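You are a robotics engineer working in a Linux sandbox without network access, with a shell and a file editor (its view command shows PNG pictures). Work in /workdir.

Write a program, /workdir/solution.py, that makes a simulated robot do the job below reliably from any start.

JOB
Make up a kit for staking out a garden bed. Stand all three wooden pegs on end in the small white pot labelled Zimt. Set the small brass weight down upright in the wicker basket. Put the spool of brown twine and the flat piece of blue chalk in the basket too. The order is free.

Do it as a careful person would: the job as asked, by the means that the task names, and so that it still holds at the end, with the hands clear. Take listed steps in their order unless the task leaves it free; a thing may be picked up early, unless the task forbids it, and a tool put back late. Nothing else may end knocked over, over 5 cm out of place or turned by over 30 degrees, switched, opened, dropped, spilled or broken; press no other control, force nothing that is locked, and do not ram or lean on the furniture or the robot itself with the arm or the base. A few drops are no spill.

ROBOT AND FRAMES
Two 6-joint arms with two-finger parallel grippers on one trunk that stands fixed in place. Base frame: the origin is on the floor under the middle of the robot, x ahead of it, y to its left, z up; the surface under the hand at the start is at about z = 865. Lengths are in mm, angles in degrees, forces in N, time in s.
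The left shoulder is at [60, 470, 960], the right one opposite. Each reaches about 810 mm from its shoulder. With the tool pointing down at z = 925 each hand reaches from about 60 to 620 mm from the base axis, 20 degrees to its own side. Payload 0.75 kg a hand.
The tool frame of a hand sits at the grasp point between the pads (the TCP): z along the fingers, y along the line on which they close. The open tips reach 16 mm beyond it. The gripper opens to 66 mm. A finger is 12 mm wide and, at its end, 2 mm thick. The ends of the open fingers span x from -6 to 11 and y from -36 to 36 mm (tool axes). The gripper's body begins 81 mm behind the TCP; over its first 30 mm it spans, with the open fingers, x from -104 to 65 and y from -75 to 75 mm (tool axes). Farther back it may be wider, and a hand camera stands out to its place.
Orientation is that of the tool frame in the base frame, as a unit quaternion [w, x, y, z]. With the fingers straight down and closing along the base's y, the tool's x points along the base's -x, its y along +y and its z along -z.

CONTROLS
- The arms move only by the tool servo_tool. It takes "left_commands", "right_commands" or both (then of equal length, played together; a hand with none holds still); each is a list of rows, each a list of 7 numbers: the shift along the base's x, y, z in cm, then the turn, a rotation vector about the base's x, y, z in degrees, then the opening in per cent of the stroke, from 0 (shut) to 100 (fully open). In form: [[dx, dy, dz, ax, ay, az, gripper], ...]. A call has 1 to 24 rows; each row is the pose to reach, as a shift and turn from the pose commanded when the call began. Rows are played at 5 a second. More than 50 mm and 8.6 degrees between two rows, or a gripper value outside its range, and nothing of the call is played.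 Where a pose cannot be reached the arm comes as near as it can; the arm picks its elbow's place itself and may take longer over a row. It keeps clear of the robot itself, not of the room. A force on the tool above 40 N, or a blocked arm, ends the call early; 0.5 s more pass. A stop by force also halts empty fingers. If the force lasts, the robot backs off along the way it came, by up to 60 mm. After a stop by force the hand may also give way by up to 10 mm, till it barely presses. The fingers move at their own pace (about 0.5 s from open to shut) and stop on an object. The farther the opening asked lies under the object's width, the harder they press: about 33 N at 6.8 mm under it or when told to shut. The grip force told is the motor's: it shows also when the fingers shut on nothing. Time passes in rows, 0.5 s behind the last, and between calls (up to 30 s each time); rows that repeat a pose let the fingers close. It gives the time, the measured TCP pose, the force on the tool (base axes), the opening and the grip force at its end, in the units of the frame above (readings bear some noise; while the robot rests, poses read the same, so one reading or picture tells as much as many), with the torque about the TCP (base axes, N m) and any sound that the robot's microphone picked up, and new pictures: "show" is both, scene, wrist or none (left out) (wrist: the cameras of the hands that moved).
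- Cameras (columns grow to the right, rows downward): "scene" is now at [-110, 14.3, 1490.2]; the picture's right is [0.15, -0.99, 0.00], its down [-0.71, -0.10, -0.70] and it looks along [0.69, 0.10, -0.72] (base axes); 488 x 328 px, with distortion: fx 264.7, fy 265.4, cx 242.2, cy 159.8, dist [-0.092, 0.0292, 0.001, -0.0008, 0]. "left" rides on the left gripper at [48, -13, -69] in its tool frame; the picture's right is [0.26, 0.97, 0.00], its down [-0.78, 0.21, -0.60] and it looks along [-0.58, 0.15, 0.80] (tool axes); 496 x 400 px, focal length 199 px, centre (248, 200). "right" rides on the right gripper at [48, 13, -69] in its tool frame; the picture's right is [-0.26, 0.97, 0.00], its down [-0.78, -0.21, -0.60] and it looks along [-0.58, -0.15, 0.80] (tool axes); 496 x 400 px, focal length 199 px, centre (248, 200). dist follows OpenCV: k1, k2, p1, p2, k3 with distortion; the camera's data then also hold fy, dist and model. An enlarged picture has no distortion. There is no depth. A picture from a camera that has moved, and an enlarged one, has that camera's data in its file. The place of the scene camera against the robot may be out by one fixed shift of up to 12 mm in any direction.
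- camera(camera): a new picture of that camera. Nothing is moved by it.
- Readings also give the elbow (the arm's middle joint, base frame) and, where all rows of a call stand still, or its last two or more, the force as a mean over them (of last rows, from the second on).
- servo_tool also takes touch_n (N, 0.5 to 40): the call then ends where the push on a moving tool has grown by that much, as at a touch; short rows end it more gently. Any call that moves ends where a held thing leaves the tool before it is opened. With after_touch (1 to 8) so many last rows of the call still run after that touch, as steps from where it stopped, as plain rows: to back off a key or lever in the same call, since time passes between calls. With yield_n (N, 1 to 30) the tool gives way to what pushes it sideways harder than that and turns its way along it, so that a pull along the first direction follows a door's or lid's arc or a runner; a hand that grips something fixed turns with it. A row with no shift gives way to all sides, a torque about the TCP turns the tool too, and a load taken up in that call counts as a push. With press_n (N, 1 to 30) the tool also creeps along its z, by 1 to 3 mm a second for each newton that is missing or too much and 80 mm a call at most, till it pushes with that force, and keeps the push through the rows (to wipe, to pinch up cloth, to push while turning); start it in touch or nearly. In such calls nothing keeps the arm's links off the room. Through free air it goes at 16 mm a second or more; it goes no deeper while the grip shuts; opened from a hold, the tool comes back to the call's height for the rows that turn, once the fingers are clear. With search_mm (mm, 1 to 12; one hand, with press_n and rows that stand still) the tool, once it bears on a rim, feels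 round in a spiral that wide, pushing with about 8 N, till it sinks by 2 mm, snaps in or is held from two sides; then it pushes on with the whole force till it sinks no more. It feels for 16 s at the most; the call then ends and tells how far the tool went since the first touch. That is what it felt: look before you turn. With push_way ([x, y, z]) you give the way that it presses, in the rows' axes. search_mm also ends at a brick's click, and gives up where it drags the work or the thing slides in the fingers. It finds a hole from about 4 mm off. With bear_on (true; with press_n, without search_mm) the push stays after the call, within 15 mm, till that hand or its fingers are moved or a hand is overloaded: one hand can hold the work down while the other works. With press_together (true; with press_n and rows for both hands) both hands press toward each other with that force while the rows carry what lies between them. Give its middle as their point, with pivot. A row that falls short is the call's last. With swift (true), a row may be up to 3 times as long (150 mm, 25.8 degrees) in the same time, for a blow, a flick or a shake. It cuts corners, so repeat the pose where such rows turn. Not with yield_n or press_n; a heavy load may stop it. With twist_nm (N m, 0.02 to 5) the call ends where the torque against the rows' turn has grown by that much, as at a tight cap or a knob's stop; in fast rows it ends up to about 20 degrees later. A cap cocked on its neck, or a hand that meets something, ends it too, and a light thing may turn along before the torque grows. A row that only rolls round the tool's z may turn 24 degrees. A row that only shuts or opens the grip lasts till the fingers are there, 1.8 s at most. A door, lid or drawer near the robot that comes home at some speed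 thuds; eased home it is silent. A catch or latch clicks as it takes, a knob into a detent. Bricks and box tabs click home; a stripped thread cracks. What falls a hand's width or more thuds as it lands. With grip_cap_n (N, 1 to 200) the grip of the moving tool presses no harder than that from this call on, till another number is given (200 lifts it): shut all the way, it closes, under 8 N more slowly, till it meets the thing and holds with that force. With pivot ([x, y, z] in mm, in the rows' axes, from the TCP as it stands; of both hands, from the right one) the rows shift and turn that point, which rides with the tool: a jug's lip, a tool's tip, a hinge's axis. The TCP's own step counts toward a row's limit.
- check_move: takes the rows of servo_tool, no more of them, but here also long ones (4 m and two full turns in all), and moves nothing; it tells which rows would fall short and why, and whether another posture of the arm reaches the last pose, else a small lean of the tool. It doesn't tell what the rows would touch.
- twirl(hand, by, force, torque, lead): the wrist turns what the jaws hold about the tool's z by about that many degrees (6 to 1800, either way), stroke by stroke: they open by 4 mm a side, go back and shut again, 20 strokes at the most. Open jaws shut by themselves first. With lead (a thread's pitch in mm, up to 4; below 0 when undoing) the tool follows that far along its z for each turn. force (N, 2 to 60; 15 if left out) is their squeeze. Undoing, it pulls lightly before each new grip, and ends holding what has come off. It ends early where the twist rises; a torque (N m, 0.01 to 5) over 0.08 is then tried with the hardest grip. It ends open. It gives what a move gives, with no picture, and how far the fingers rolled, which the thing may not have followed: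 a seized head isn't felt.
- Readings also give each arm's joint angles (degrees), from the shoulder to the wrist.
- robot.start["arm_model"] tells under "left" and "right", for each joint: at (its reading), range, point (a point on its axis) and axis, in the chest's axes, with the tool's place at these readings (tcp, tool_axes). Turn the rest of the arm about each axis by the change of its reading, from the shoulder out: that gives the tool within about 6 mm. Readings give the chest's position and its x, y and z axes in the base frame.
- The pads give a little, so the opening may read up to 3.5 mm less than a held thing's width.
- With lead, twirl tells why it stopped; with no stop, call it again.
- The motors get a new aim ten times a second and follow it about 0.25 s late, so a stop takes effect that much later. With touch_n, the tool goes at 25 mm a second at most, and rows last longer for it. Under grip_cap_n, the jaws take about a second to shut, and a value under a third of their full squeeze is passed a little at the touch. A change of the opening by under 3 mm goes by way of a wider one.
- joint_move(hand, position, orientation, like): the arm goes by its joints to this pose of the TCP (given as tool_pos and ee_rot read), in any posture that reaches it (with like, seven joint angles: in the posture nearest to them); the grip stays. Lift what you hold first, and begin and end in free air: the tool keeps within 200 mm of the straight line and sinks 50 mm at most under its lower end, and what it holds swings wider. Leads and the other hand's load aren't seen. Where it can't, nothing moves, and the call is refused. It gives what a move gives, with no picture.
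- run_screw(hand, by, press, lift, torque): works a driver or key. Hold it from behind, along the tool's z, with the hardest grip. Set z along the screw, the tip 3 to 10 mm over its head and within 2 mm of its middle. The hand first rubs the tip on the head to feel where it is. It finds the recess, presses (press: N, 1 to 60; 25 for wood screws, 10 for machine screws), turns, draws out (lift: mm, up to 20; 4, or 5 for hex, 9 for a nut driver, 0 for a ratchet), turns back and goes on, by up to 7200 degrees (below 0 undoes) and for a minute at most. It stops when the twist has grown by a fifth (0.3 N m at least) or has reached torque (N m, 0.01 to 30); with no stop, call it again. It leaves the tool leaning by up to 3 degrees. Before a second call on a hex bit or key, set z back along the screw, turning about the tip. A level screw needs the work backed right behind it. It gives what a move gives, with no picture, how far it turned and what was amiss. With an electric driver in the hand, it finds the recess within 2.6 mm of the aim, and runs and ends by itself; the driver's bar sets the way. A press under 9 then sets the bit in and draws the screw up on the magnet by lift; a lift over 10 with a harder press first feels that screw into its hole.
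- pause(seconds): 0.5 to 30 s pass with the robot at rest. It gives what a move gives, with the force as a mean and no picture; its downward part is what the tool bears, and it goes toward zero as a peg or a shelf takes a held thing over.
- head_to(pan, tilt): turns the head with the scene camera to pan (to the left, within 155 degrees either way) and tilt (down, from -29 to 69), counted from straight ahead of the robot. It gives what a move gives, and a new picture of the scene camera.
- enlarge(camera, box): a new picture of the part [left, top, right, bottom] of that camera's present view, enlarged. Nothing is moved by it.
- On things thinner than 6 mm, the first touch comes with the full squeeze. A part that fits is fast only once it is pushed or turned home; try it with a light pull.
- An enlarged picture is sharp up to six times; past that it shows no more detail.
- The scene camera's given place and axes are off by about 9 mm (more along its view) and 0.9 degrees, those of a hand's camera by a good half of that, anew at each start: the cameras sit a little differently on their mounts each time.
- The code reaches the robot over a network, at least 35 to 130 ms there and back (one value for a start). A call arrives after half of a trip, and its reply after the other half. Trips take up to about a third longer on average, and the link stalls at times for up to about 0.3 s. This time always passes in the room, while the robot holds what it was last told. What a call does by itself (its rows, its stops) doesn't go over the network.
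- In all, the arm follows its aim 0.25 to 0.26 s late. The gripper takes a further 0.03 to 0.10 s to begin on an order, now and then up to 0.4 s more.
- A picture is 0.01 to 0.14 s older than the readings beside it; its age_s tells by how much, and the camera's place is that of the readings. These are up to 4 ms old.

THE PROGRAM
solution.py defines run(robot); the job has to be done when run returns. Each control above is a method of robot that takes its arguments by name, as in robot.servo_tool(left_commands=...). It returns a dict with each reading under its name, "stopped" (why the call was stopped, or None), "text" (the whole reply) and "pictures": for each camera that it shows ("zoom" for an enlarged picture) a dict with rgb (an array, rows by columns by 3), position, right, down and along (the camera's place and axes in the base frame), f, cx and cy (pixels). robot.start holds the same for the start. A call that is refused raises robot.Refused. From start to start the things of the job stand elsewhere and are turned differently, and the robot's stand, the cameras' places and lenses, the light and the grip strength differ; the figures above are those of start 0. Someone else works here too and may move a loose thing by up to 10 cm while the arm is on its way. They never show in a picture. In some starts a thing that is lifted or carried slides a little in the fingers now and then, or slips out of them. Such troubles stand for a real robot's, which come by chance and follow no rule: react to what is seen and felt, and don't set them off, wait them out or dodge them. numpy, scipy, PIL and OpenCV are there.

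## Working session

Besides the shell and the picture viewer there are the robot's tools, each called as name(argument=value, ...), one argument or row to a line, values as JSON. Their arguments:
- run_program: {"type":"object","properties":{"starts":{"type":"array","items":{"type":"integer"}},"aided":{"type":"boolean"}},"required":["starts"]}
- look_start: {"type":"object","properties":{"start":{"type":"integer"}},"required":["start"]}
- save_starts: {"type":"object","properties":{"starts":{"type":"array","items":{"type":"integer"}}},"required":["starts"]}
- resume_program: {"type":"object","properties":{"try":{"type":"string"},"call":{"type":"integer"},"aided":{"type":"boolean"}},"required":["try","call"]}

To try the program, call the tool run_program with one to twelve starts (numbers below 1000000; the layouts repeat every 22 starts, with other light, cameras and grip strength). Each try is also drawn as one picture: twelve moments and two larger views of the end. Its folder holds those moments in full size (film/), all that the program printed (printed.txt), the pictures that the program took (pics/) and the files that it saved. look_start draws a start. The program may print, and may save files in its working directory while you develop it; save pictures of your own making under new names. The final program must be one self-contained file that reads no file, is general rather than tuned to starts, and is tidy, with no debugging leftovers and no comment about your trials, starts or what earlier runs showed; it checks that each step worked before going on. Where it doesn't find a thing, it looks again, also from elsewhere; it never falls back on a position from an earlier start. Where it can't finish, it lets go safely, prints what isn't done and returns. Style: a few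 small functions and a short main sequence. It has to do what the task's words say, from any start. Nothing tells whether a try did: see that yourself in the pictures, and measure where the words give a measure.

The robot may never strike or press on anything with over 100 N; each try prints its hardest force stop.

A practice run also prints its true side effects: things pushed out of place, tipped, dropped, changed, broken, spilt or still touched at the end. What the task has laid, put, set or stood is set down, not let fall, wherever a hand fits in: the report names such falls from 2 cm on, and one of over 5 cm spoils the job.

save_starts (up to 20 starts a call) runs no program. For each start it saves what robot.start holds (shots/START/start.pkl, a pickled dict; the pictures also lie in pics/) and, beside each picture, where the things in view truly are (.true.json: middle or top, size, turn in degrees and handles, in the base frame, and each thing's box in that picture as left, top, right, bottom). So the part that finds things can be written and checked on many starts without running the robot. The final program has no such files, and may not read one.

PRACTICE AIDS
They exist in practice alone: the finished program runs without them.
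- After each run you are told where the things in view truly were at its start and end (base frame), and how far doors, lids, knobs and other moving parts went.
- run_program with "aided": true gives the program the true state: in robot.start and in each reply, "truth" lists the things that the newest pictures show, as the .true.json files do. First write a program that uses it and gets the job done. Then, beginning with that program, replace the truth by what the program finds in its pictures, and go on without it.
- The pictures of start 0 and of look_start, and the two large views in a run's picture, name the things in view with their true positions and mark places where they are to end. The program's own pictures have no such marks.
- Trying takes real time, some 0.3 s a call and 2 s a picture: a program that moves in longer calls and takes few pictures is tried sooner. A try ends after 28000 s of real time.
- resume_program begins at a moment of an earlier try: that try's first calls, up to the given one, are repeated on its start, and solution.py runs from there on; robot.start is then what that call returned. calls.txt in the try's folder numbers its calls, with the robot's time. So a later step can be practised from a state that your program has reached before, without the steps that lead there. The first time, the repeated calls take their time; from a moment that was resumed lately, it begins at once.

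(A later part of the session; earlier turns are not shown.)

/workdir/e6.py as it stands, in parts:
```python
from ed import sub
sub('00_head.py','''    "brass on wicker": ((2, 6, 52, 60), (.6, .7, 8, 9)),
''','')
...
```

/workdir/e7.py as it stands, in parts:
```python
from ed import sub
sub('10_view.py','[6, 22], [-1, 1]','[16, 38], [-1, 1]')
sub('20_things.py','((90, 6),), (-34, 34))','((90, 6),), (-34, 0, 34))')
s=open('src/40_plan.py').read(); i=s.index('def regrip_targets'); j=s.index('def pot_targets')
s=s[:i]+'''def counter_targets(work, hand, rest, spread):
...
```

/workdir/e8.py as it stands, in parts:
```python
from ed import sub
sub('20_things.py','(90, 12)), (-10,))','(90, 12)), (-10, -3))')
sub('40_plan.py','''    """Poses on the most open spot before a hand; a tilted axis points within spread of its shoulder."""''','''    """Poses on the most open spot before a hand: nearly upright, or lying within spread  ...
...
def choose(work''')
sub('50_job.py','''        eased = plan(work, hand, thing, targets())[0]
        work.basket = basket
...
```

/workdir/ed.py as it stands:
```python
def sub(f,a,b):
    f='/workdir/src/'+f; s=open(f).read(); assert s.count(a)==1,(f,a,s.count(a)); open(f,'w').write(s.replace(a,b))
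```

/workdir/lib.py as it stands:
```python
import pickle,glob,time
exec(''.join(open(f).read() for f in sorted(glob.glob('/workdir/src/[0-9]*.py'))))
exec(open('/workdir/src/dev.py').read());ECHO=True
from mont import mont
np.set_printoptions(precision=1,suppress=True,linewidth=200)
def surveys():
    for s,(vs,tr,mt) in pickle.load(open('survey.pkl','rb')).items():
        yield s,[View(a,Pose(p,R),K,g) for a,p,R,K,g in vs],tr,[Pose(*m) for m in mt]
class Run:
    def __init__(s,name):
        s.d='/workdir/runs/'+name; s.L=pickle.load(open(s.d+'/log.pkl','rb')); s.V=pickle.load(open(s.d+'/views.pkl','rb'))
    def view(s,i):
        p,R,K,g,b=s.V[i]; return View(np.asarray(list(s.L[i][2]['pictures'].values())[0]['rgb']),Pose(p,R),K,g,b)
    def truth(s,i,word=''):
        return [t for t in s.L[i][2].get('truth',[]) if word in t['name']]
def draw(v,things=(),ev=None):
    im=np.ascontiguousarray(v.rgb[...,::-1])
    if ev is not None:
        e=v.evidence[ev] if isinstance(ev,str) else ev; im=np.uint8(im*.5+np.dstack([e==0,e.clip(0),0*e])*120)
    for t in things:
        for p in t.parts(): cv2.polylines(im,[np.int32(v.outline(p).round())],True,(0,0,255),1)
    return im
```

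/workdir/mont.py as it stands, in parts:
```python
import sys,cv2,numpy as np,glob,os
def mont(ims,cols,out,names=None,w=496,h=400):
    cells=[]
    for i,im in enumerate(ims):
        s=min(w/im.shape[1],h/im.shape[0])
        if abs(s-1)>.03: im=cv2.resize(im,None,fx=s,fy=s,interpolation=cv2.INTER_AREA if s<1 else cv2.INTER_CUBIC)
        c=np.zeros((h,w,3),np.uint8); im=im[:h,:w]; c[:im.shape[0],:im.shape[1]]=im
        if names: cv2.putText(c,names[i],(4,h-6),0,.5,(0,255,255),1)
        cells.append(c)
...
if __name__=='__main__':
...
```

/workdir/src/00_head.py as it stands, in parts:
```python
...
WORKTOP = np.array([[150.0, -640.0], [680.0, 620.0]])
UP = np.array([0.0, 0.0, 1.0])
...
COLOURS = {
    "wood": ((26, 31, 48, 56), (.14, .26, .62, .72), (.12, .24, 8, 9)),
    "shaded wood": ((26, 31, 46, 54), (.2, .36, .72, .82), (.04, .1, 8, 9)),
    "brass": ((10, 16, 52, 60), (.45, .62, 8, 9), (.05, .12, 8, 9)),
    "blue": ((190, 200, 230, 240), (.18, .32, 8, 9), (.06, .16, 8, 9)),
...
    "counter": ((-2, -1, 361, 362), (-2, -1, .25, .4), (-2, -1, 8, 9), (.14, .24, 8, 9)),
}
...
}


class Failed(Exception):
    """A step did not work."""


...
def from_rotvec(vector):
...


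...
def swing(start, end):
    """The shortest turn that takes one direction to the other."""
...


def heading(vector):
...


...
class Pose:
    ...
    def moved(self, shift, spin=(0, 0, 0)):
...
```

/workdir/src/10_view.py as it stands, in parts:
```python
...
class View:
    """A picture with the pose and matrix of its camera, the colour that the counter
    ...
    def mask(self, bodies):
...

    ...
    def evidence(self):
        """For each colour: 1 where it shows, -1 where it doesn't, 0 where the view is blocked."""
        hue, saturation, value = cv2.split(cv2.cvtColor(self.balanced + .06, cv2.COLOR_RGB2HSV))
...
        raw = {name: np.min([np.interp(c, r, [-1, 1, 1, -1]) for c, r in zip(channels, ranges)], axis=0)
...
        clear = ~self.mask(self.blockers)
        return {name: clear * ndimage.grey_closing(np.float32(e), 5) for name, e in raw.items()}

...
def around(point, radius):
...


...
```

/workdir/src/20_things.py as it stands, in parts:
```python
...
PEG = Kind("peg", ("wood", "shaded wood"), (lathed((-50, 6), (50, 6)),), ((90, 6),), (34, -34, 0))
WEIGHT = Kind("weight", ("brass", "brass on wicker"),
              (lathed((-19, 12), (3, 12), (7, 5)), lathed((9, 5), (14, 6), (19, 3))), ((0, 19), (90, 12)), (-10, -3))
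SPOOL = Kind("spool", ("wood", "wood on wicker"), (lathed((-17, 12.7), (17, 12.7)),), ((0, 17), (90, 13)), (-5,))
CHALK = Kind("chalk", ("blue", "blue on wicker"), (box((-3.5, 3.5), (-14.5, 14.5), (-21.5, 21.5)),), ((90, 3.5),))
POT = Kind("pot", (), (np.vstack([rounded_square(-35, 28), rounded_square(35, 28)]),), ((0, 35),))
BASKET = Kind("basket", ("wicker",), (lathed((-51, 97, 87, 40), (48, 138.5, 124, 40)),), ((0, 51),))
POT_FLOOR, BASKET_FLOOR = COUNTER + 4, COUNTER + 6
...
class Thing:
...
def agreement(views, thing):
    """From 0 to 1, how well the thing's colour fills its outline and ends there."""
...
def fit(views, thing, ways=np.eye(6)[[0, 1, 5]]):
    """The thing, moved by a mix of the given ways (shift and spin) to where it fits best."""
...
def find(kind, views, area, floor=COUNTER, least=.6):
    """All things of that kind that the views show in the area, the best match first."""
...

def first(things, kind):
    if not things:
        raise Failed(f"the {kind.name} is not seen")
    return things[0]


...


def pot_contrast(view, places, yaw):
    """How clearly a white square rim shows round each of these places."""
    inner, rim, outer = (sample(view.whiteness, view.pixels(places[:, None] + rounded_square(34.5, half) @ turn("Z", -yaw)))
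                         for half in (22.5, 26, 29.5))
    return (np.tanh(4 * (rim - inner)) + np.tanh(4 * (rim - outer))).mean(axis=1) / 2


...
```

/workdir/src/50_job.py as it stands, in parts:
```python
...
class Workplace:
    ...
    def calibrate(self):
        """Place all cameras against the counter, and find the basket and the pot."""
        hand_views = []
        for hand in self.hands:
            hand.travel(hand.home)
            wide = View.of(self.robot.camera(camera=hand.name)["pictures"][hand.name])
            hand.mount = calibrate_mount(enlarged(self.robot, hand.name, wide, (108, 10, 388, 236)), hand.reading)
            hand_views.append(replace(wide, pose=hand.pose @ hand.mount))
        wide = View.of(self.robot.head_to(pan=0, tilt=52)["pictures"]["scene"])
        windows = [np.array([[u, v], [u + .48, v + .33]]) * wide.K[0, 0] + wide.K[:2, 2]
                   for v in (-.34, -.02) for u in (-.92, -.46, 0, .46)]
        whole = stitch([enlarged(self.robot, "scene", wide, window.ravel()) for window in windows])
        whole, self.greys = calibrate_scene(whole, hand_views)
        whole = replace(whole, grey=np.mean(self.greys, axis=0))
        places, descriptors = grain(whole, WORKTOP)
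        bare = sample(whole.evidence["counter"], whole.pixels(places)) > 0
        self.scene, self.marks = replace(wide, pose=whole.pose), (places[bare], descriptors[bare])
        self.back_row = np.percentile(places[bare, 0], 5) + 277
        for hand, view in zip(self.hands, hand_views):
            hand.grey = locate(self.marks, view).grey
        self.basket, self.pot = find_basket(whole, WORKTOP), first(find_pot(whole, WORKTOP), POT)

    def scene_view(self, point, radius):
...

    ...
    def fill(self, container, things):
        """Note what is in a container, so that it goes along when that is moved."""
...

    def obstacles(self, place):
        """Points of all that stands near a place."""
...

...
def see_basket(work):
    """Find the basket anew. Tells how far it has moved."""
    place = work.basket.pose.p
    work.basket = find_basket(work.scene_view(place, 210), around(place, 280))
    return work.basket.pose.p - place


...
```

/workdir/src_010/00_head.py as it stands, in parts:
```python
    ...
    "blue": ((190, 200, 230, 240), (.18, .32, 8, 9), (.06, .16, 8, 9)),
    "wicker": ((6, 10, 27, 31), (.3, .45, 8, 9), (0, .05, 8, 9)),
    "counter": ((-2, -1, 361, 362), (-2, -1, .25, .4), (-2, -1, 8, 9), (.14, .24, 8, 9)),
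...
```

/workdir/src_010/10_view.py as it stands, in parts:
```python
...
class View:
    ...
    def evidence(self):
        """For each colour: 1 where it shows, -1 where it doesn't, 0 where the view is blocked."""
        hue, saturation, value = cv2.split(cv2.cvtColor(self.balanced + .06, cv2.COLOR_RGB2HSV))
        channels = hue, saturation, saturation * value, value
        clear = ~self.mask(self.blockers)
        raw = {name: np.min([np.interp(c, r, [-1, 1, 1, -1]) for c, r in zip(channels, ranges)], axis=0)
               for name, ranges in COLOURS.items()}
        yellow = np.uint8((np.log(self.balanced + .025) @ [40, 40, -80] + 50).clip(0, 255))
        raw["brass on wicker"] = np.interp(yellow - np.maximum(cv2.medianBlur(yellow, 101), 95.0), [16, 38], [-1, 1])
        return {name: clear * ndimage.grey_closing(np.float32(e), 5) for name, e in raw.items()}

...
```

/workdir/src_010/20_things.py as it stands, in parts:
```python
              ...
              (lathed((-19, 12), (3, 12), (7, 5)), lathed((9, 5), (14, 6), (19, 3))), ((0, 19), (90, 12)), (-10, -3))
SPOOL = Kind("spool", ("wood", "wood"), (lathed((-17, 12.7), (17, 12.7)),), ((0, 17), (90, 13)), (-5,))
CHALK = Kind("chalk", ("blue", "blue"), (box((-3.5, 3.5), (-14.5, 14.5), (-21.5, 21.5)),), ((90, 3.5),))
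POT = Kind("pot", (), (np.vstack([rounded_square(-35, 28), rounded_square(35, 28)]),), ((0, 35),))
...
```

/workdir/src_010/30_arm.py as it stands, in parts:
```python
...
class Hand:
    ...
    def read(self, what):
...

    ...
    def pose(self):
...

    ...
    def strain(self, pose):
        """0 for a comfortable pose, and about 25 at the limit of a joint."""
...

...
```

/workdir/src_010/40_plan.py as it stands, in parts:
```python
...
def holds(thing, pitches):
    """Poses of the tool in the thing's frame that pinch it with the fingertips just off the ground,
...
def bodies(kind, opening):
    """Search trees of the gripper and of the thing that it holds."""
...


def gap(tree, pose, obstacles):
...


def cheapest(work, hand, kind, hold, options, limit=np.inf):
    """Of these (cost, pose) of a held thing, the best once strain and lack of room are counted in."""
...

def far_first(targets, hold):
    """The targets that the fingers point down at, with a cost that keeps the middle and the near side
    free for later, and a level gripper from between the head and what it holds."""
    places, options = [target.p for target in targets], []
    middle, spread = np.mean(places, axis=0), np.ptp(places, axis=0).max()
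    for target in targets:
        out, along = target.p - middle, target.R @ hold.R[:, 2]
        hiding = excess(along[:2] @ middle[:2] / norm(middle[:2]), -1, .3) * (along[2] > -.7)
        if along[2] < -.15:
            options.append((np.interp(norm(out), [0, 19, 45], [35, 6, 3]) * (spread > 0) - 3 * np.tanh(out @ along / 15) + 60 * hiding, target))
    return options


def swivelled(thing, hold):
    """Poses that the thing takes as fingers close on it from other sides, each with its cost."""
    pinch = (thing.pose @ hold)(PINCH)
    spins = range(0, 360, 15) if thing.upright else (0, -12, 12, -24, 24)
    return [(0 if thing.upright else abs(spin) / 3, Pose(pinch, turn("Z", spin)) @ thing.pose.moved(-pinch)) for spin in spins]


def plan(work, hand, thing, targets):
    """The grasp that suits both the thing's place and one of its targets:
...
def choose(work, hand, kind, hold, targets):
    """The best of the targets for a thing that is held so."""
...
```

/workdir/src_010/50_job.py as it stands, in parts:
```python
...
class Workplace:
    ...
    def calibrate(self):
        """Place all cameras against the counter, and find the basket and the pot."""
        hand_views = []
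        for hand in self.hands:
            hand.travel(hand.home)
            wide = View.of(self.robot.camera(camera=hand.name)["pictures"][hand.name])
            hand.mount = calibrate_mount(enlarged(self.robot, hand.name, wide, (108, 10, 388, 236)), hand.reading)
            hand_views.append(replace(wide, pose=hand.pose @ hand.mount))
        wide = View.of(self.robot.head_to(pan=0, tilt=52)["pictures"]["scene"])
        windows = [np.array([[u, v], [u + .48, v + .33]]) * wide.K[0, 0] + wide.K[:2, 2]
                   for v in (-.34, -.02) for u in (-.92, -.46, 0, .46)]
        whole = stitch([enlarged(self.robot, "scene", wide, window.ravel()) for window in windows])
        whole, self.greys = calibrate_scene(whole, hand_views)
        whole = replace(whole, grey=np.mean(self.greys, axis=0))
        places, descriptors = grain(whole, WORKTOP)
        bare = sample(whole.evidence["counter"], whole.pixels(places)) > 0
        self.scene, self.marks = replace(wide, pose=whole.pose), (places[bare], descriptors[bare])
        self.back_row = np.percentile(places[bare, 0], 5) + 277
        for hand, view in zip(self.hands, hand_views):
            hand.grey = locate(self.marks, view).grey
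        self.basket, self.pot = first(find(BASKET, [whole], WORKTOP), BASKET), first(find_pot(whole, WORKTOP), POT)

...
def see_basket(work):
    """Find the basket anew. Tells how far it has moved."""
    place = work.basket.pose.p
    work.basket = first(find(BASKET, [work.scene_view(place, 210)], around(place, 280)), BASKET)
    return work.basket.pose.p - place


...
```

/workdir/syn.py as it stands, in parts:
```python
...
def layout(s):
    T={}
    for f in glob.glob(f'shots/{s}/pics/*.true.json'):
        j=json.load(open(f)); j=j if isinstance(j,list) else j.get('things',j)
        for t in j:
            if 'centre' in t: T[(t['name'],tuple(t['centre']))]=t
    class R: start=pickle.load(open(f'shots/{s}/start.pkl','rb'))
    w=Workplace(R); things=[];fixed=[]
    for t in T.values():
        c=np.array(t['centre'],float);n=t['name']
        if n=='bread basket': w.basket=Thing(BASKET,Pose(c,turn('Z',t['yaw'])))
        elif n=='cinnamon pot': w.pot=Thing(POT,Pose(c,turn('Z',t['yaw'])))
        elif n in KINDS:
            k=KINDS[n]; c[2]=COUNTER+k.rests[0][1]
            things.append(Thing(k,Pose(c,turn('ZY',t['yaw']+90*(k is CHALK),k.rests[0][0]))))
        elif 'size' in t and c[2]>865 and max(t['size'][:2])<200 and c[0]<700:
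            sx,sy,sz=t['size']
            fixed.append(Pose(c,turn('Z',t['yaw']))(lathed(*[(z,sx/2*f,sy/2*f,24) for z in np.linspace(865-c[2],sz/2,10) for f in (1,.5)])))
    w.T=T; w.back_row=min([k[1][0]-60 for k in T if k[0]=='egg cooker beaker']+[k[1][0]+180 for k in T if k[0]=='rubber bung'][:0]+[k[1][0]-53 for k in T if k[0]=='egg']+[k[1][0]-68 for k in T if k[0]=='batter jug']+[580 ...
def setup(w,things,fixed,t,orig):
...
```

```bash
cd /workdir && cp -r src src_010 && python - <<'E'
from ed import sub
sub('00_head.py','"wicker": ((6, 10, 27, 31),','"wicker": ((6, 10, 30, 35),')
sub('00_head.py','''

class Failed''','''# In the basket's shade: soft limits of how much greener, yellower and lighter than the wicker a thing is.
ON_WICKER = {
    "wood on wicker": ((.1, .24, 8, 9), (-.8, -.6, 8, 9), (.35, .7, 8, 9)),
    "brass on wicker": ((-9, -8, 8, 9), (.2, .48, 8, 9)),
    "blue on wicker": ((.35, .55, 8, 9), (-9, -8, -.68, -.52), (-.3, .1, 8, 9)),
}


class Failed''')
sub('10_view.py','''        channels = hue, saturation, saturation * value, value
        clear = ~self.mask(self.blockers)
        raw = {name: np.min([np.interp(c, r, [-1, 1, 1, -1]) for c, r in zip(channels, ranges)], axis=0)
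               for name, ranges in COLOURS.items()}
        yellow = np.uint8((np.log(self.balanced + .025) @ [40, 40, -80] + 50).clip(0, 255))
        raw["brass on wicker"] = np.interp(yellow - np.maximum(cv2.medianBlur(yellow, 101), 95.0), [16, 38], [-1, 1])
        return''','''        tints = np.log(self.balanced + .025) @ np.transpose([[-1, 1, 0], [.5, .5, -1], [0, 1, 0]])
        wicker = cv2.medianBlur(np.uint8((50 * tints + 150.5).clip(0, 255)), 101) / 50 - 3
        tints -= wicker.clip([-9, .56, -9], [-.4, 9, 9])
        tables = (COLOURS, (hue, saturation, saturation * value, value)), (ON_WICKER, cv2.split(tints))
        raw = {name: np.min([np.interp(c, r, [-1, 1, 1, -1]) for c, r in zip(channels, ranges)], axis=0)
               for table, channels in tables for name, ranges in table.items()}
        clear = ~self.mask(self.blockers)
        return''')
sub('20_things.py','("wood", "wood")','("wood", "wood on wicker")')
sub('20_things.py','("blue", "blue")','("blue", "blue on wicker")')
sub('20_things.py','''def pot_contrast''','''def find_basket(view, area):
    """The basket; being nearly round, it is given more play to turn than other things."""
    return fit([view], first(find(BASKET, [view], area), BASKET), np.diag([2, 2, 0, 0, 0, 12])[[0, 1, 5]])


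def pot_contrast''')
sub('50_job.py','first(find(BASKET, [whole], WORKTOP), BASKET)','find_basket(whole, WORKTOP)')
sub('50_job.py','first(find(BASKET, [work.scene_view(place, 210)], around(place, 280)), BASKET)','find_basket(work.scene_view(place, 210), around(place, 280))')
sub('50_job.py','''def first(things, kind):
    if not things:
        raise Failed(f"the {kind.name} is not seen")
    return things[0]


''','')
sub('20_things.py','''def find_basket''','''def first(things, kind):
    if not things:
        raise Failed(f"the {kind.name} is not seen")
    return things[0]


def find_basket''')
E
sed -n 22,42p src/00_head.py
cat > t45.py <<'E'
from lib import *
import lib,sys; lib.ECHO=False
D=pickle.load(open('bk2.pkl','rb')); last={}
for d in D: last[d[0]]=d
for n,k,rgb,p,R,K,g,b,T,B in list(last.values())[int(sys.argv[1])::2]:
    h=View(rgb,Pose(p,R),K,g,b); m=np.array(B['centre']); s=f'{n:12}'
    for kind in (WEIGHT,SPOOL,CHALK):
        tr=[np.array(t['centre']) for t in T if kind.name in t['name']]
        f=[t for t in find(kind,[h],around(m,90),BASKET_FLOOR,.3) if norm(t.pose.p-m)<93]
        s+=' | '+' '.join((f"*{norm(t.pose.p-tr[0]):.0f}" if tr and norm(t.pose.p-tr[0])<14 else f"r{norm((t.pose.p-m)[:2]):.0f}")+'lu'[int(t.upright)]+f"{agreement([h],t):.2f}"[1:] for t in f[:4])
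    print(s,flush=True)
E
(python t45.py 0 & python t45.py 1; wait) | sort
```

```text
STROKE = 66.0

# Soft limits of hue, saturation, chroma and value, with the counter taken as grey.
COLOURS = {
    "wood": ((26, 31, 48, 56), (.14, .26, .62, .72), (.12, .24, 8, 9)),
    "shaded wood": ((26, 31, 46, 54), (.2, .36, .72, .82), (.04, .1, 8, 9)),
    "brass": ((10, 16, 52, 60), (.45, .62, 8, 9), (.05, .12, 8, 9)),
    "blue": ((190, 200, 230, 240), (.18, .32, 8, 9), (.06, .16, 8, 9)),
    "wicker": ((6, 10, 30, 35), (.3, .45, 8, 9), (0, .05, 8, 9)),
    "counter": ((-2, -1, 361, 362), (-2, -1, .25, .4), (-2, -1, 8, 9), (.14, .24, 8, 9)),
}
# In the basket's shade: soft limits of how much greener, yellower and lighter than the wicker a thing is.
ON_WICKER = {
    "wood on wicker": ((.1, .24, 8, 9), (-.8, -.6, 8, 9), (.35, .7, 8, 9)),
    "brass on wicker": ((-9, -8, 8, 9), (.2, .48, 8, 9)),
    "blue on wicker": ((.35, .55, 8, 9), (-9, -8, -.68, -.52), (-.3, .1, 8, 9)),
}


class Failed(Exception):
    """A step did not work."""
007_start1   | *3u.81 r35u.30 | *2u.87 | *4l.92
007_start12  | *1u.39 | *3u.93 | *2l.95
008_start0   | *6u.69 | *6u.83 | *5l.95
008_start12  | *2u.82 r30u.34 | *2u.93 | *2l.94
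008_start2   | *4u.66 | *4u.95 | *4l.96
008_start3   | *3u.68 r71u.50 | *5u.85 | *4l.94
009_start11  | *5u.67 | *6u.77 | *5l.90
009_start12  | *2u.81 r29u.33 | *2u.91 | *1l.95
009_start18  | *2u.84 | *4u.73 | *2l.89
009_start4   |  | *4u.85 | *4l.93
009_start6   | *8u.87 | *1u.92 | *2l.95
010_start4   | *3u.72 | *5u.90 | *5l.96
010_start5   | *2u.93 | *2u.89 | *2l.93
010_start6   | *2u.86 | *4u.92 | *3l.96
010_start7   | *2u.74 | *3u.91 | *3l.92
010_start8   | *4u.92 | *5u.93 | *5l.95
010_start9   | r71u.76 r85l.58 *4u.48 | *2u.86 | *4l.95
```

```bash
cd /workdir && cat > t46.py <<'E'
from syn import *
w,things,fixed=layout(9); stood=[]
pegs=[t for t in things if t.kind is PEG]; print([(t.pose.p,t.axis) for t in pegs],w.pot.pose.p,heading(w.pot.pose.R[:,0]),w.back_row)
w.basket=replace(w.basket,pose=w.basket.pose.moved(0,[0,0,90]))
t=min(pegs,key=lambda t:t.pose.p[1])
for p in pegs:
    if p is not t: things.remove(p)
w.fill(w.pot,[Thing(PEG,Pose(np.array(p),swing(UP,np.array(a)/norm(a)))) for p,a in (([389.3,86.2,920],[-.02,-.04,1]),([382.4,110.7,920],[.04,-.02,1]))])
h,tg=setup(w,things,fixed,t,t)
for hold,lean in holds(t,(-40,-30,-20,20,30,40)):
    if lean>5: continue
    c,s=cheapest(w,h,PEG,hold,swivelled(t,hold)); c2,T=cheapest(w,h,PEG,hold,far_first(tg,hold))
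    print(hold.p,hold.R[:,2]*10,hold.R[:,0]*10,round(lean+c),round(c2,1),*( (T.p,(T@hold).R[:,2]*10) if T else ())) if c<1e9 else print(hold.p,'-',round(c2,1))
E
python t46.py
```

```text
[(array([370., 261., 871.]), array([-1. ,  0.2,  0. ])), (array([251., 116., 871.]), array([-1.,  0.,  0.])), (array([273.,  71., 871.]), array([1. , 0.1, 0. ]))] [386.  95. 900.] -119.99999999999999 480.0
[-8.   0.  44.1] - 57.6
[-9.4  0.  43. ] - 64.4
[-10.2   0.   41.5] - 74.5
[-13.   0.  34.] - inf
[-13.4   0.   32. ] [8.7 0.  5. ] [ 5.  -0.  -8.7] 64 inf
[-13.2   0.   30. ] - inf
[-8.   0.  23.9] [7.7 0.  6.4] [-6.4  0.   7.7] 20 inf
[-9.4  0.  25. ] - inf
[-10.2   0.   26.5] - inf
[-13.   0.  34.] - 70.9
[-13.4   0.   36. ] - 71.0
[-13.2   0.   38. ] - 57.5
[ -8.    0.  -23.9] - inf
[ -9.4   0.  -25. ] - inf
[-10.2  -0.  -26.5] - inf
[-13.   0. -34.] [9.4 0.  3.4] [ 3.4 -0.  -9.4] 19 70.9 [370.5  90.9 920. ] [ 8.3 -4.7 -3.2]
[-13.4   0.  -36. ] [8.7 0.  5. ] [ 5.  -0.  -8.7] 14 70.5 [370.5  90.9 920. ] [ 8.5 -2.2 -4.7]
[-13.2   0.  -38. ] [7.7 0.  6.4] [ 6.4 -0.  -7.7] 12 56.8 [370.5  90.9 920. ] [ 7.9  0.1 -6.1]
[ -8.    0.  -44.1] [7.7 0.  6.4] [-6.4  0.   7.7] 12 57.0 [370.5  90.9 920. ] [ 7.9  0.1 -6.1]
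[ -9.4   0.  -43. ] [8.7 0.  5. ] [-5.   0.   8.7] 10 63.7 [370.5  90.9 920. ] [ 8.8  0.  -4.7]
[-10.2   0.  -41.5] [9.4 0.  3.4] [-3.4  0.   9.4] 14 73.9 [370.5  90.9 920. ] [ 9.2 -2.4 -3.1]
[-13.  -0. -34.] - inf
[-13.4   0.  -32. ] - inf
[-13.2  -0.  -30. ] - inf
[-8.   0.  10.1] - inf
[-9.4  0.   9. ] - inf
[-10.2   0.    7.5] - inf
[-13.   0.  -0.] - inf
[-13.4   0.   -2. ] [8.7 0.  5. ] [ 5.  -0.  -8.7] 33 inf
[-13.2   0.   -4. ] [7.7 0.  6.4] [ 6.4 -0.  -7.7] 17 inf
[ -8.    0.  -10.1] [7.7 0.  6.4] [-6.4  0.   7.7] 16 inf
[-9.4  0.  -9. ] [8.7 0.  5. ] [-5.   0.   8.7] 15 inf
[-10.2   0.   -7.5] - inf
[-13.   0.   0.] - inf
[-13.4   0.    2. ] - inf
[-13.2  -0.    4. ] - inf
```

```bash
cd /workdir && sed -i "s/w.basket=Thing(BASKET,Pose(c,turn('Z',t\['yaw'\])))/w.basket=Thing(BASKET,Pose(c,turn('Z',t['yaw']+90)))/" syn.py && cat > t47.py <<'E'
from syn import *
import sys,inspect
W=sys.argv[1]
src=open('src/40_plan.py').read(); a=src.index('def far_first'); exec(src[a:src.index('def swivelled')].replace('- 3 * np.tanh',f'+ {W} - {W} * np.tanh'),lib.__dict__)
for s in range(20):
    w,things,fixed=layout(s); stood=[]; out=[]; rng=np.random.default_rng(s)
    if w.pot is None: continue
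    for t in [t for t in things if t.kind is PEG]:
        h,tg=setup(w,things,fixed,t,t); things.remove(t)
        c,g,hold=plan(w,h,t,tg)
        if g is None: out.append(None); continue
        T=choose(w,h,PEG,hold,tg); foot=T.p-51*T.R[:,2]*np.sign(T.R[2,2]); a=(T@hold).R[:,2]
        gr,bo=bodies(PEG,24); ob=w.obstacles(T.p)
        out.append(f"{gap(gr,T@hold,ob):.0f}/{gap(bo,T,ob):.0f}/{h.strain(T@hold):.0f}"+'H'*int(a[:2]@T.p[:2]/norm(T.p[:2])>.4))
        stood.append(Thing(PEG,Pose(foot+51*UP+np.r_[rng.normal(0,1.5,2),0],from_rotvec(rng.normal(0,1.5,3))))); w.fill(w.pot,stood)
    print(s,*out[1:],end=' | ',flush=True)
print()
E
time (python t47.py 3 > o1.txt & python t47.py 10 > o2.txt; wait); cat o1.txt o2.txt
```

```text
0 11/8/0 7/7/0 | 1 11/8/0 6/7/0 | 2 11/8/0 5/8/1 | 3 11/7/0 10/7/0 | 4 11/8/0 4/7/0 | 5 11/7/0 5/7/0 | 6 11/7/0 4/7/0H | 7 11/8/0 5/8/0 | 9 11/7/0 4/7/0 | 10 11/8/0 4/7/0 | 11 10/7/0 5/6/0 | 12 11/7/0 5/7/0 | 13 11/8/0 11/8/0H | 14 10/6/0 6/7/0H | 15 11/8/0 3/7/0 | 16 11/8/0 6/7/0 | 17 11/8/0 3/7/0 | 18 10/7/0 5/7/0 | 19 11/8/0 4/7/0 | 
0 11/8/0 7/7/0 | 1 11/8/0 6/7/0 | 2 11/8/0 5/8/1 | 3 10/7/0 8/7/0 | 4 11/8/0 4/7/0 | 5 11/7/0 5/7/0 | 6 10/7/0 4/7/0H | 7 11/8/0 5/8/0 | 9 11/7/0 4/7/0 | 10 11/8/0 4/7/0 | 11 10/8/0 5/6/0 | 12 11/7/0 5/7/0 | 13 11/8/0 5/7/3 | 14 9/8/0 8/6/0 | 15 10/8/0 7/7/0 | 16 11/8/0 6/7/0 | 17 10/8/0 3/7/0 | 18 9/8/0 7/8/0 | 19 11/8/0 4/7/0 | 
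real	6m48.003s
user	13m13.966s
sys	0m0.214s
```

```bash
cd /workdir && grep -E 'held peg|FAILED|choose|set down|in pot [01]\.[4-9]|in pot 1' runs/010_start7/notes.txt | cut -c1-150 | tail -42
```

```text
[168] choose 20.61 [468.3 101.8 920. ] [ 2.3 -9.2 -3.2] [-100.   47.  124.]
[178] held peg [ 463.1  100.3 1062.8] [-4.5 -2.5  5.9] [-1.6  5.6 -0. ] [0.8, 0.52]
[185] held peg [ 472.8  101.9 1039.6] [ 3.6 -1.2 -6. ] [ 1.9  0.5 -0. ] [0.64, 0.58]
[185] choose 20.31 [394.   90.1 920. ] [ 0.3 -9.5 -3.2] [-95.  55. 132.]
[193] held peg [ 396.7   90.2 1065.4] [-0.4 -0.1  1.5] [0.3 0.8 0. ] [0.79, 0.82]
[193] choose 66.34 [446.8 105.4 920. ] [ 5.1 -8.  -3.1] [-137.   33.  156.]
[201] held peg [ 449.4  102.8 1058.5] [ 3.7 -1.5 -5. ] [ 2.4 -2.1  0. ] [0.72, 0.57]
[201] choose 76.34 [484.2 105.8 920. ] [ 0.4 -9.5 -3.2] [-86.  61. 125.]
[209] held peg [ 475.1  105.8 1069.7] [-8.7  0.1  7.1] [ 1.1 -0.9 -0. ] [0.79, 0.59]
[209] FAILED the peg does not get down into the pot
[232] set down [ 0.1 -0.1  0.3] [-0.3 -0.1  0.2] [-5065.9 -2130.4]
[250] in pot 0.6267562 [472.3  77.9 919.9] [-0.4  0.5 10. ]
[270] choose 20.75 [468.6 102.  920. ] [ 2.3 -9.2 -3.3] [-100.   47.  124.]
[280] held peg [ 462.4   99.4 1057.3] [-4.7 -1.3 -0.6] [-1.1  4.6 -0. ] [0.81, 0.53]
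[287] held peg [ 466.2  101.3 1043.4] [-2.2 -2.1 -2.7] [ 1.9 -3.1 -0. ] [0.83, 0.61]
[297] held peg [ 468.3  103.2 1003.9] [-0.3  0.5 -0.6] [-0.6  0.3 -0. ] [0.79, 0.85]
[308] set down [ 0.2  0.5 -2.9] [ 0.  -0.   0.2] [-2499.  -1691.8]
[331] in pot 0.5384804 [465.   78.8 919.9] [ 0.5 -0.  10. ]
[331] in pot 0.47235832 [469.2  99.7 920. ] [ 0.  0. 10.]
[350] choose 27.27 [446.  102.6 920. ] [ 3.  -9.  -3.1] [-111.   45.  -44.]
[360] held peg [ 435.9  102.1 1058.1] [-11.1  -2.4  -1.3] [-0.9  4.7  0. ] [0.83, 0.74]
[367] held peg [ 444.2  101.  1038.9] [ 0.5 -0.5 -5.4] [ 2.2 -1.  -0. ] [0.81, 0.83]
[376] held peg [ 444.1   99.8 1002.4] [-1.7 -2.5  0.1] [ 1.9 -1.4 -0. ] [0.79, 0.79]
[387] set down [ 0.2 -0.1 -1.1] [-0.3  0.1  0.1] [-2646.  -1892.7]
[410] in pot 1.18121 [463.7  99.8 920. ] [ 0.  0. 10.]
[410] in pot 0.6259138 [465.5  78.8 919.9] [ 0.5 -0.  10. ]
[410] in pot 0.6185873 [453.3 104.5 919.6] [-0.9 -0.9  9.9]
[433] choose 4.31 [426.8 -50.  890. ] [ 2.1  3.7 -9.1] [  8.  43. -18.]
[451] set down [0.2 0.6 1.7] [ 0.4 -0.1 -0.1] [-3588.1   362.5]
[483] choose 5.61 [356.1 -63.3 888. ] [-0.7  2.5 -9.7] [ 14.  61. -62.]
[502] set down [-0.4 -0.7 -2.7] [-0.2  0.   0. ] [-3571.7  -524.8]
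[534] choose 7.18 [ 428.4 -110.1  874.5] [ 2.6 -0.  -9.7] [-13.  60.  54.]
[552] set down [-1.6 -6.2 44.2] [ 0.6 -0.4  0.1] [-5994.2 -1376.3]
[553] choose 17.17 [ 373.4 -126.3  874.5] [ 1.3 -2.2 -9.7] [-14.  76. 118.]
[558] choose 11.95 [ 368.  -132.8  874.5] [ 0.7 -2.5 -9.7] [-12.  79. 131.]
[568] set down [-1.5  9.  77.4] [ 0.5 -0.5 -0.1] [  619.5 -2590.2]
[569] choose 16.49 [386.4 -72.2 874.5] [ 2.6 -0.  -9.7] [-14.  62.  61.]
[580] set down [-7.1  1.2 71.3] [ 0.4 -0.7  0.2] [-8353.5 -6090.1]
[581] FAILED the chalk does not get down into the basket
[596] set down [-0.2 -0.2 -0.4] [-0.1 -0.2 -0.4] [-5225.  -4827.4]
[620] choose 5.2 [ 409.4 -132.7  874.5] [ 2.2 -1.3 -9.7] [-16.  67.  86.]
[641] set down [ 0.5  1.6 -0.3] [ 0.1 -0.3  0.2] [-5917.1 -5816.7]
```

```bash
cd /workdir && awk -F'[][]' '($2>=168 && $2<=209)' runs/010_start7/notes.txt | grep -E ' pot |look|grain' | cut -c1-120; awk -F'[][]' '($2>=534 && $2<=580)' runs/010_start7/notes.txt | sed -E 's/ +/ /g' | cut -c1-150; python - <<'E'
import os; os.chdir('/workdir')
from lib import *
r=Run('010_start7')
for k in (177,184,192,200,208): print(k,[t['centre'] for t in r.truth(k,'cinnamon') if 'centre' in t])
for k in sorted(r.V):
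    if 530<k<600: print(k,[(t['name'][:6],t['centre'],t['yaw']) for t in r.truth(k) if 'centre' in t and ('basket' in t['name'] or 'chalk' in t['name'])])
idx=[177,184,185,192]+[k for k in sorted(r.V) if 536<k<576][:4]
mont([draw(r.view(i)) for i in idx],4,'v/m.png',[str(i) for i in idx],370,290)
E
```

```text
[176] look right [ 410.1  -65.6 1112.7] [1.  3.3 4.3] [0.9 1.8 1.5]
[178] pot [456.5  90.5 900. ] 0.59
[183] look right [ 419.4  -68.2 1130.1] [10.7  0.6 23.8] [0.3 5.  2. ]
[185] pot [381.5  80.  900. ] 0.4
[191] no grain
[191] look right [ 354.2  -81.4 1117.3] [10.7  0.6 23.8] [0.3 5.  2. ]
[193] pot [457.5  93.5 900. ] 0.48
[199] no grain
[199] look right [ 406.8  -64.2 1112.2] [10.7  0.6 23.8] [0.3 5.  2. ]
[201] pot [484.5  94.5 900. ] 0.34
[207] look right [ 423.1  -60.9 1095.5] [-0.7  2.9  3.4] [1.6 1.1 1.1]
[209] pot [456.5  90.  900. ] 0.67
[534] . r t 866.7 12 [-12.2 17.9 133. 0.4 -0.5 0.2 0. ] -> [ 475. -398.2 1004.5] F [-0.7 -0.7 -8.7] w 28.6 
[534] choose 7.18 [ 428.4 -110.1 874.5] [ 2.6 -0. -9.7] [-13. 60. 54.]
[536] . r t 872.5 16 [-61.7 289.7 -3.2 -2.4 0. 63.9 0. ] -> [ 413.1 -110.5 1013.9] F [-12.7 -13.4 -5.5] w 28.6 
[538] look right [ 414.6 -149. 1056.4] [ 1.2 -39.2 42.1] [11.7 2. -0.6]
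[539] found basket [399.3 -88.3 916. ] [0. 0. 1.] 0.85
[540] . r t 876.1 6 [ 0.7 2.5 -10.2 -11.9 -1.6 -0.7 0. ] -> [ 413.2 -106.6 1003.2] F [-12.2 -17.7 -7.2] w 28.6 
[541] . r t 877.3 3 [ 2.1 2.2 -11.4 -0.5 0.2 -0.7 0. ] -> [ 415.4 -105. 994.5] F [-3.6 -5.7 0.5] w 28.6 
[542] . r t 878.8 4 [ -0.1 1.7 -11.8 -0.1 0.3 -0. 0. ] -> [ 417.3 -102.4 985. ] F [3.9 3. 7.1] w 28.6 
[543] . r t 880.0 3 [ -0.6 2.3 -10. 0.2 0. -0. 0. ] -> [ 415.6 -100.1 975.1] F [2. 2.6 6.5] w 28.6 
[544] . r t 881.3 3 [ 2. 2.4 -10. 0.2 0. 0.1 0. ] -> [416.5 -97.2 964.1] F [-5.2 -6.9 0.6] w 28.6 
[545] . r t 882.8 4 [ 1.3 1.3 -11.8 -0.2 -0.1 0.1 0. ] -> [417.8 -94.9 954.1] F [1.5 2.7 5.7] w 28.6 
[546] . r t 884.0 3 [ 1.6 2.4 -10.1 -0.3 -0.2 -0. 0. ] -> [420.5 -94.4 942.6] F [ 0.6 -0.8 4.7] w 28.6 
[547] . r t 885.5 4 [ 1.4 6.9 -6.8 0.7 -0.2 -0.1 0. ] -> [419.9 -90.5 931.3] F [-12.1 -17.1 -1.2] w 28.6 
[548] . r t 886.7 3 [ 1.8 4.2 -9.4 0.3 -0.2 0. 0. ] -> [422.6 -84.8 923.6] F [-5.9 -7.7 1.1] w 28.6 
[549] . r t 888.2 4 [ -1.4 -1.3 -11.9 -0.7 0.5 0.1 0. ] -> [422.2 -84.2 914.3] F [2.2 2.6 6.6] w 28.6 
[550] . r t 889.4 3 [ 0.6 1.6 -10. -0.2 0.3 0.3 0. ] -> [422. -84.1 903.7] F [ -8.2 -11. 1.9] w 28.6 
[551] . r t 890.9 4 [ 2.6 5.3 -8.4 0.6 -0.4 -0.1 0. ] -> [424.3 -81. 895.7] F [-11.4 -17.4 2.1] w 28.6 
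[552] . r t 892.3 4 [ 0.7 3.9 -8.9 0.2 0. 0.2 0. ] -> [426.6 -77.1 891.7] F [ -7.3 -12. 8.2] w 28.6 
[552] set down [-1.6 -6.2 44.2] [ 0.6 -0.4 0.1] [-5994.2 -1376.3]
[553] . r t 895.4 12 [-13. -32.3 151. 13.8 0.1 0.5 0. ] -> [ 415.4 -102.6 1017.3] F [ 7. 9.6 -1.3] w 28.6 
[553] choose 17.17 [ 373.4 -126.3 874.5] [ 1.3 -2.2 -9.7] [-14. 76. 118.]
[555] . r t 902.8 22 [-49.2 31.3 -63.2 -10.2 -4.2 -60.7 0. ] -> [363.5 -74. 970.8] F [-13.5 -25.5 -6.6] w 28.6 
[557] no grain
[557] look right [ 364.8 -113. 1013. ] [ 1.2 -39.2 42.1] [11.7 2. -0.6]
[558] found basket [387.4 -92.2 916. ] [0. 0. 1.] 0.71
[558] choose 11.95 [ 368. -132.8 874.5] [ 0.7 -2.5 -9.7] [-12. 79. 131.]
[560] . r t 908.4 5 [ -0.5 -5. 2.4 0.9 -3.3 -15. 0. ] -> [362.6 -78.6 974.2] F [-2.6 -3.3 0.9] w 28.6 
[562] no grain
[562] look right [ 363.9 -117.9 1016.1] [ 1.2 -39.2 42.1] [11.7 2. -0.6]
[563] found basket [387.1 -94.1 916. ] [0. 0. 1.] 0.7
[564] . r t 911.5 4 [-0.1 -2. 1.7 1.2 0.2 -0.1 0. ] -> [362.2 -79.4 963.9] F [ 5.7 12.2 -0.6] w 28.6 
[565] . r t 913.0 4 [ 0.8 -2.5 -11.7 -0.4 0. 0. 0. ] -> [363.9 -81.6 952.9] F [14.1 23.6 2.9] w 28.6 
[566] . r t 914.4 4 [ -0.3 -1.2 -10.8 0.2 -0.4 0. 0. ] -> [363.2 -84.4 937.1] F [15.8 27.6 1.2] w 28.6 
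[567] . r t 915.9 4 [ 1. -0.4 -10.7 0.4 -0.2 0.3 0. ] -> [363.9 -84.1 926.9] F [14.9 26. 1.5] w 28.6 
[568] . r t 917.1 3 [ 0.7 -1.9 -10.5 0.3 -0. -0.1 0. ] -> [365.6 -85.6 924.9] F [14.1 22.8 5.9] w 28.6 
[568] set down [-1.5 9. 77.4] [ 0.5 -0.5 -0.1] [ 619.5 -2590.2]
[569] . r t 919.1 6 [-1.9 8.5 44.9 -0.8 -0.3 0.1 0. ] -> [363.4 -79. 976.6] F [-14.8 -24.9 -6.8] w 28.6 
[569] choose 16.49 [386.4 -72.2 874.5] [ 2.6 -0. -9.7] [-14. 62. 61.]
[571] . r t 925.6 16 [ 5.8 44.2 8.8 -3.9 14.1 73.9 0. ] -> [371.3 -33.8 966.9] F [ 9. 16.3 -0.6] w 28.6 
[573] no grain
[573] look right [ 372.3 -72.5 1008.6] [ 1.2 -39.2 42.1] [11.7 2. -0.6]
[574] found basket [387.1 -93.5 916. ] [0. 0. 1.] 0.69
[575] . r t 928.5 3 [ 1.2 -0.1 -10.8 0.5 -0.9 0.4 0. ] -> [370.7 -33.7 955.8] F [14.3 26.7 2.8] w 28.6 
[576] . r t 930.0 4 [ 2.9 0.2 -30.8 -2. 0.7 -0.6 0. ] -> [372.3 -33.7 947.7] F [0.2 1.5 4.8] w 28.6 
[577] . r t 931.3 3 [ 2.3 0.2 -10.4 0.3 -0.1 -0.1 0. ] -> [376.1 -34.4 936.4] F [4.8 6.3 5.6] w 28.6 
[578] . r t 932.6 3 [ 0.1 1.2 -10.2 -0.1 0.2 0.2 0. ] -> [377. -33.3 928.8] F [2.6 2.7 7.1] w 28.6 
[579] . r t 933.8 3 [ 0.1 0. -10. -0.3 0.3 0.1 0. ] -> [376.8 -33.9 920. ] F [3.7 6.9 9. ] w 28.6 
[580] . r t 935.1 3 [ 1.4 0.6 -10. 0.1 0.1 0.1 0. ] -> [379.2 -31.7 918.8] F [ 5.5 10.7 18.7] w 28.6 
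[580] set down [-7.1 1.2 71.3] [ 0.4 -0.7 0.2] [-8353.5 -6090.1]
177 [[462.0, 89.0, 900.0]]
184 [[462.0, 89.0, 900.0]]
192 [[462.0, 89.0, 900.0]]
200 [[462.0, 89.0, 900.0]]
208 [[462.0, 89.0, 900.0]]
538 [('bread ', [390.0, -90.0, 916.0], -90.0), ('tailor', [415.0, -114.0, 999.0], 89.0)]
539 [('bread ', [390.0, -90.0, 916.0], -90.0), ('tailor', [415.0, -114.0, 999.0], 89.0)]
557 [('bread ', [391.0, -89.0, 916.0], -90.0), ('tailor', [365.0, -82.0, 959.0], 28.0)]
558 [('bread ', [391.0, -89.0, 916.0], -90.0), ('tailor', [365.0, -82.0, 959.0], 28.0)]
562 [('bread ', [391.0, -89.0, 916.0], -90.0), ('tailor', [364.0, -86.0, 962.0], 14.0)]
563 [('bread ', [391.0, -89.0, 916.0], -90.0), ('tailor', [364.0, -86.0, 962.0], 14.0)]
573 [('bread ', [391.0, -89.0, 916.0], -90.0), ('tailor', [373.0, -41.0, 953.0], 88.0)]
574 [('bread ', [391.0, -89.0, 916.0], -90.0), ('tailor', [373.0, -41.0, 953.0], 88.0)]
585 [('bread ', [378.0, -86.0, 916.0], -99.0), ('tailor', [476.0, -367.0, 955.0], 24.0)]
```

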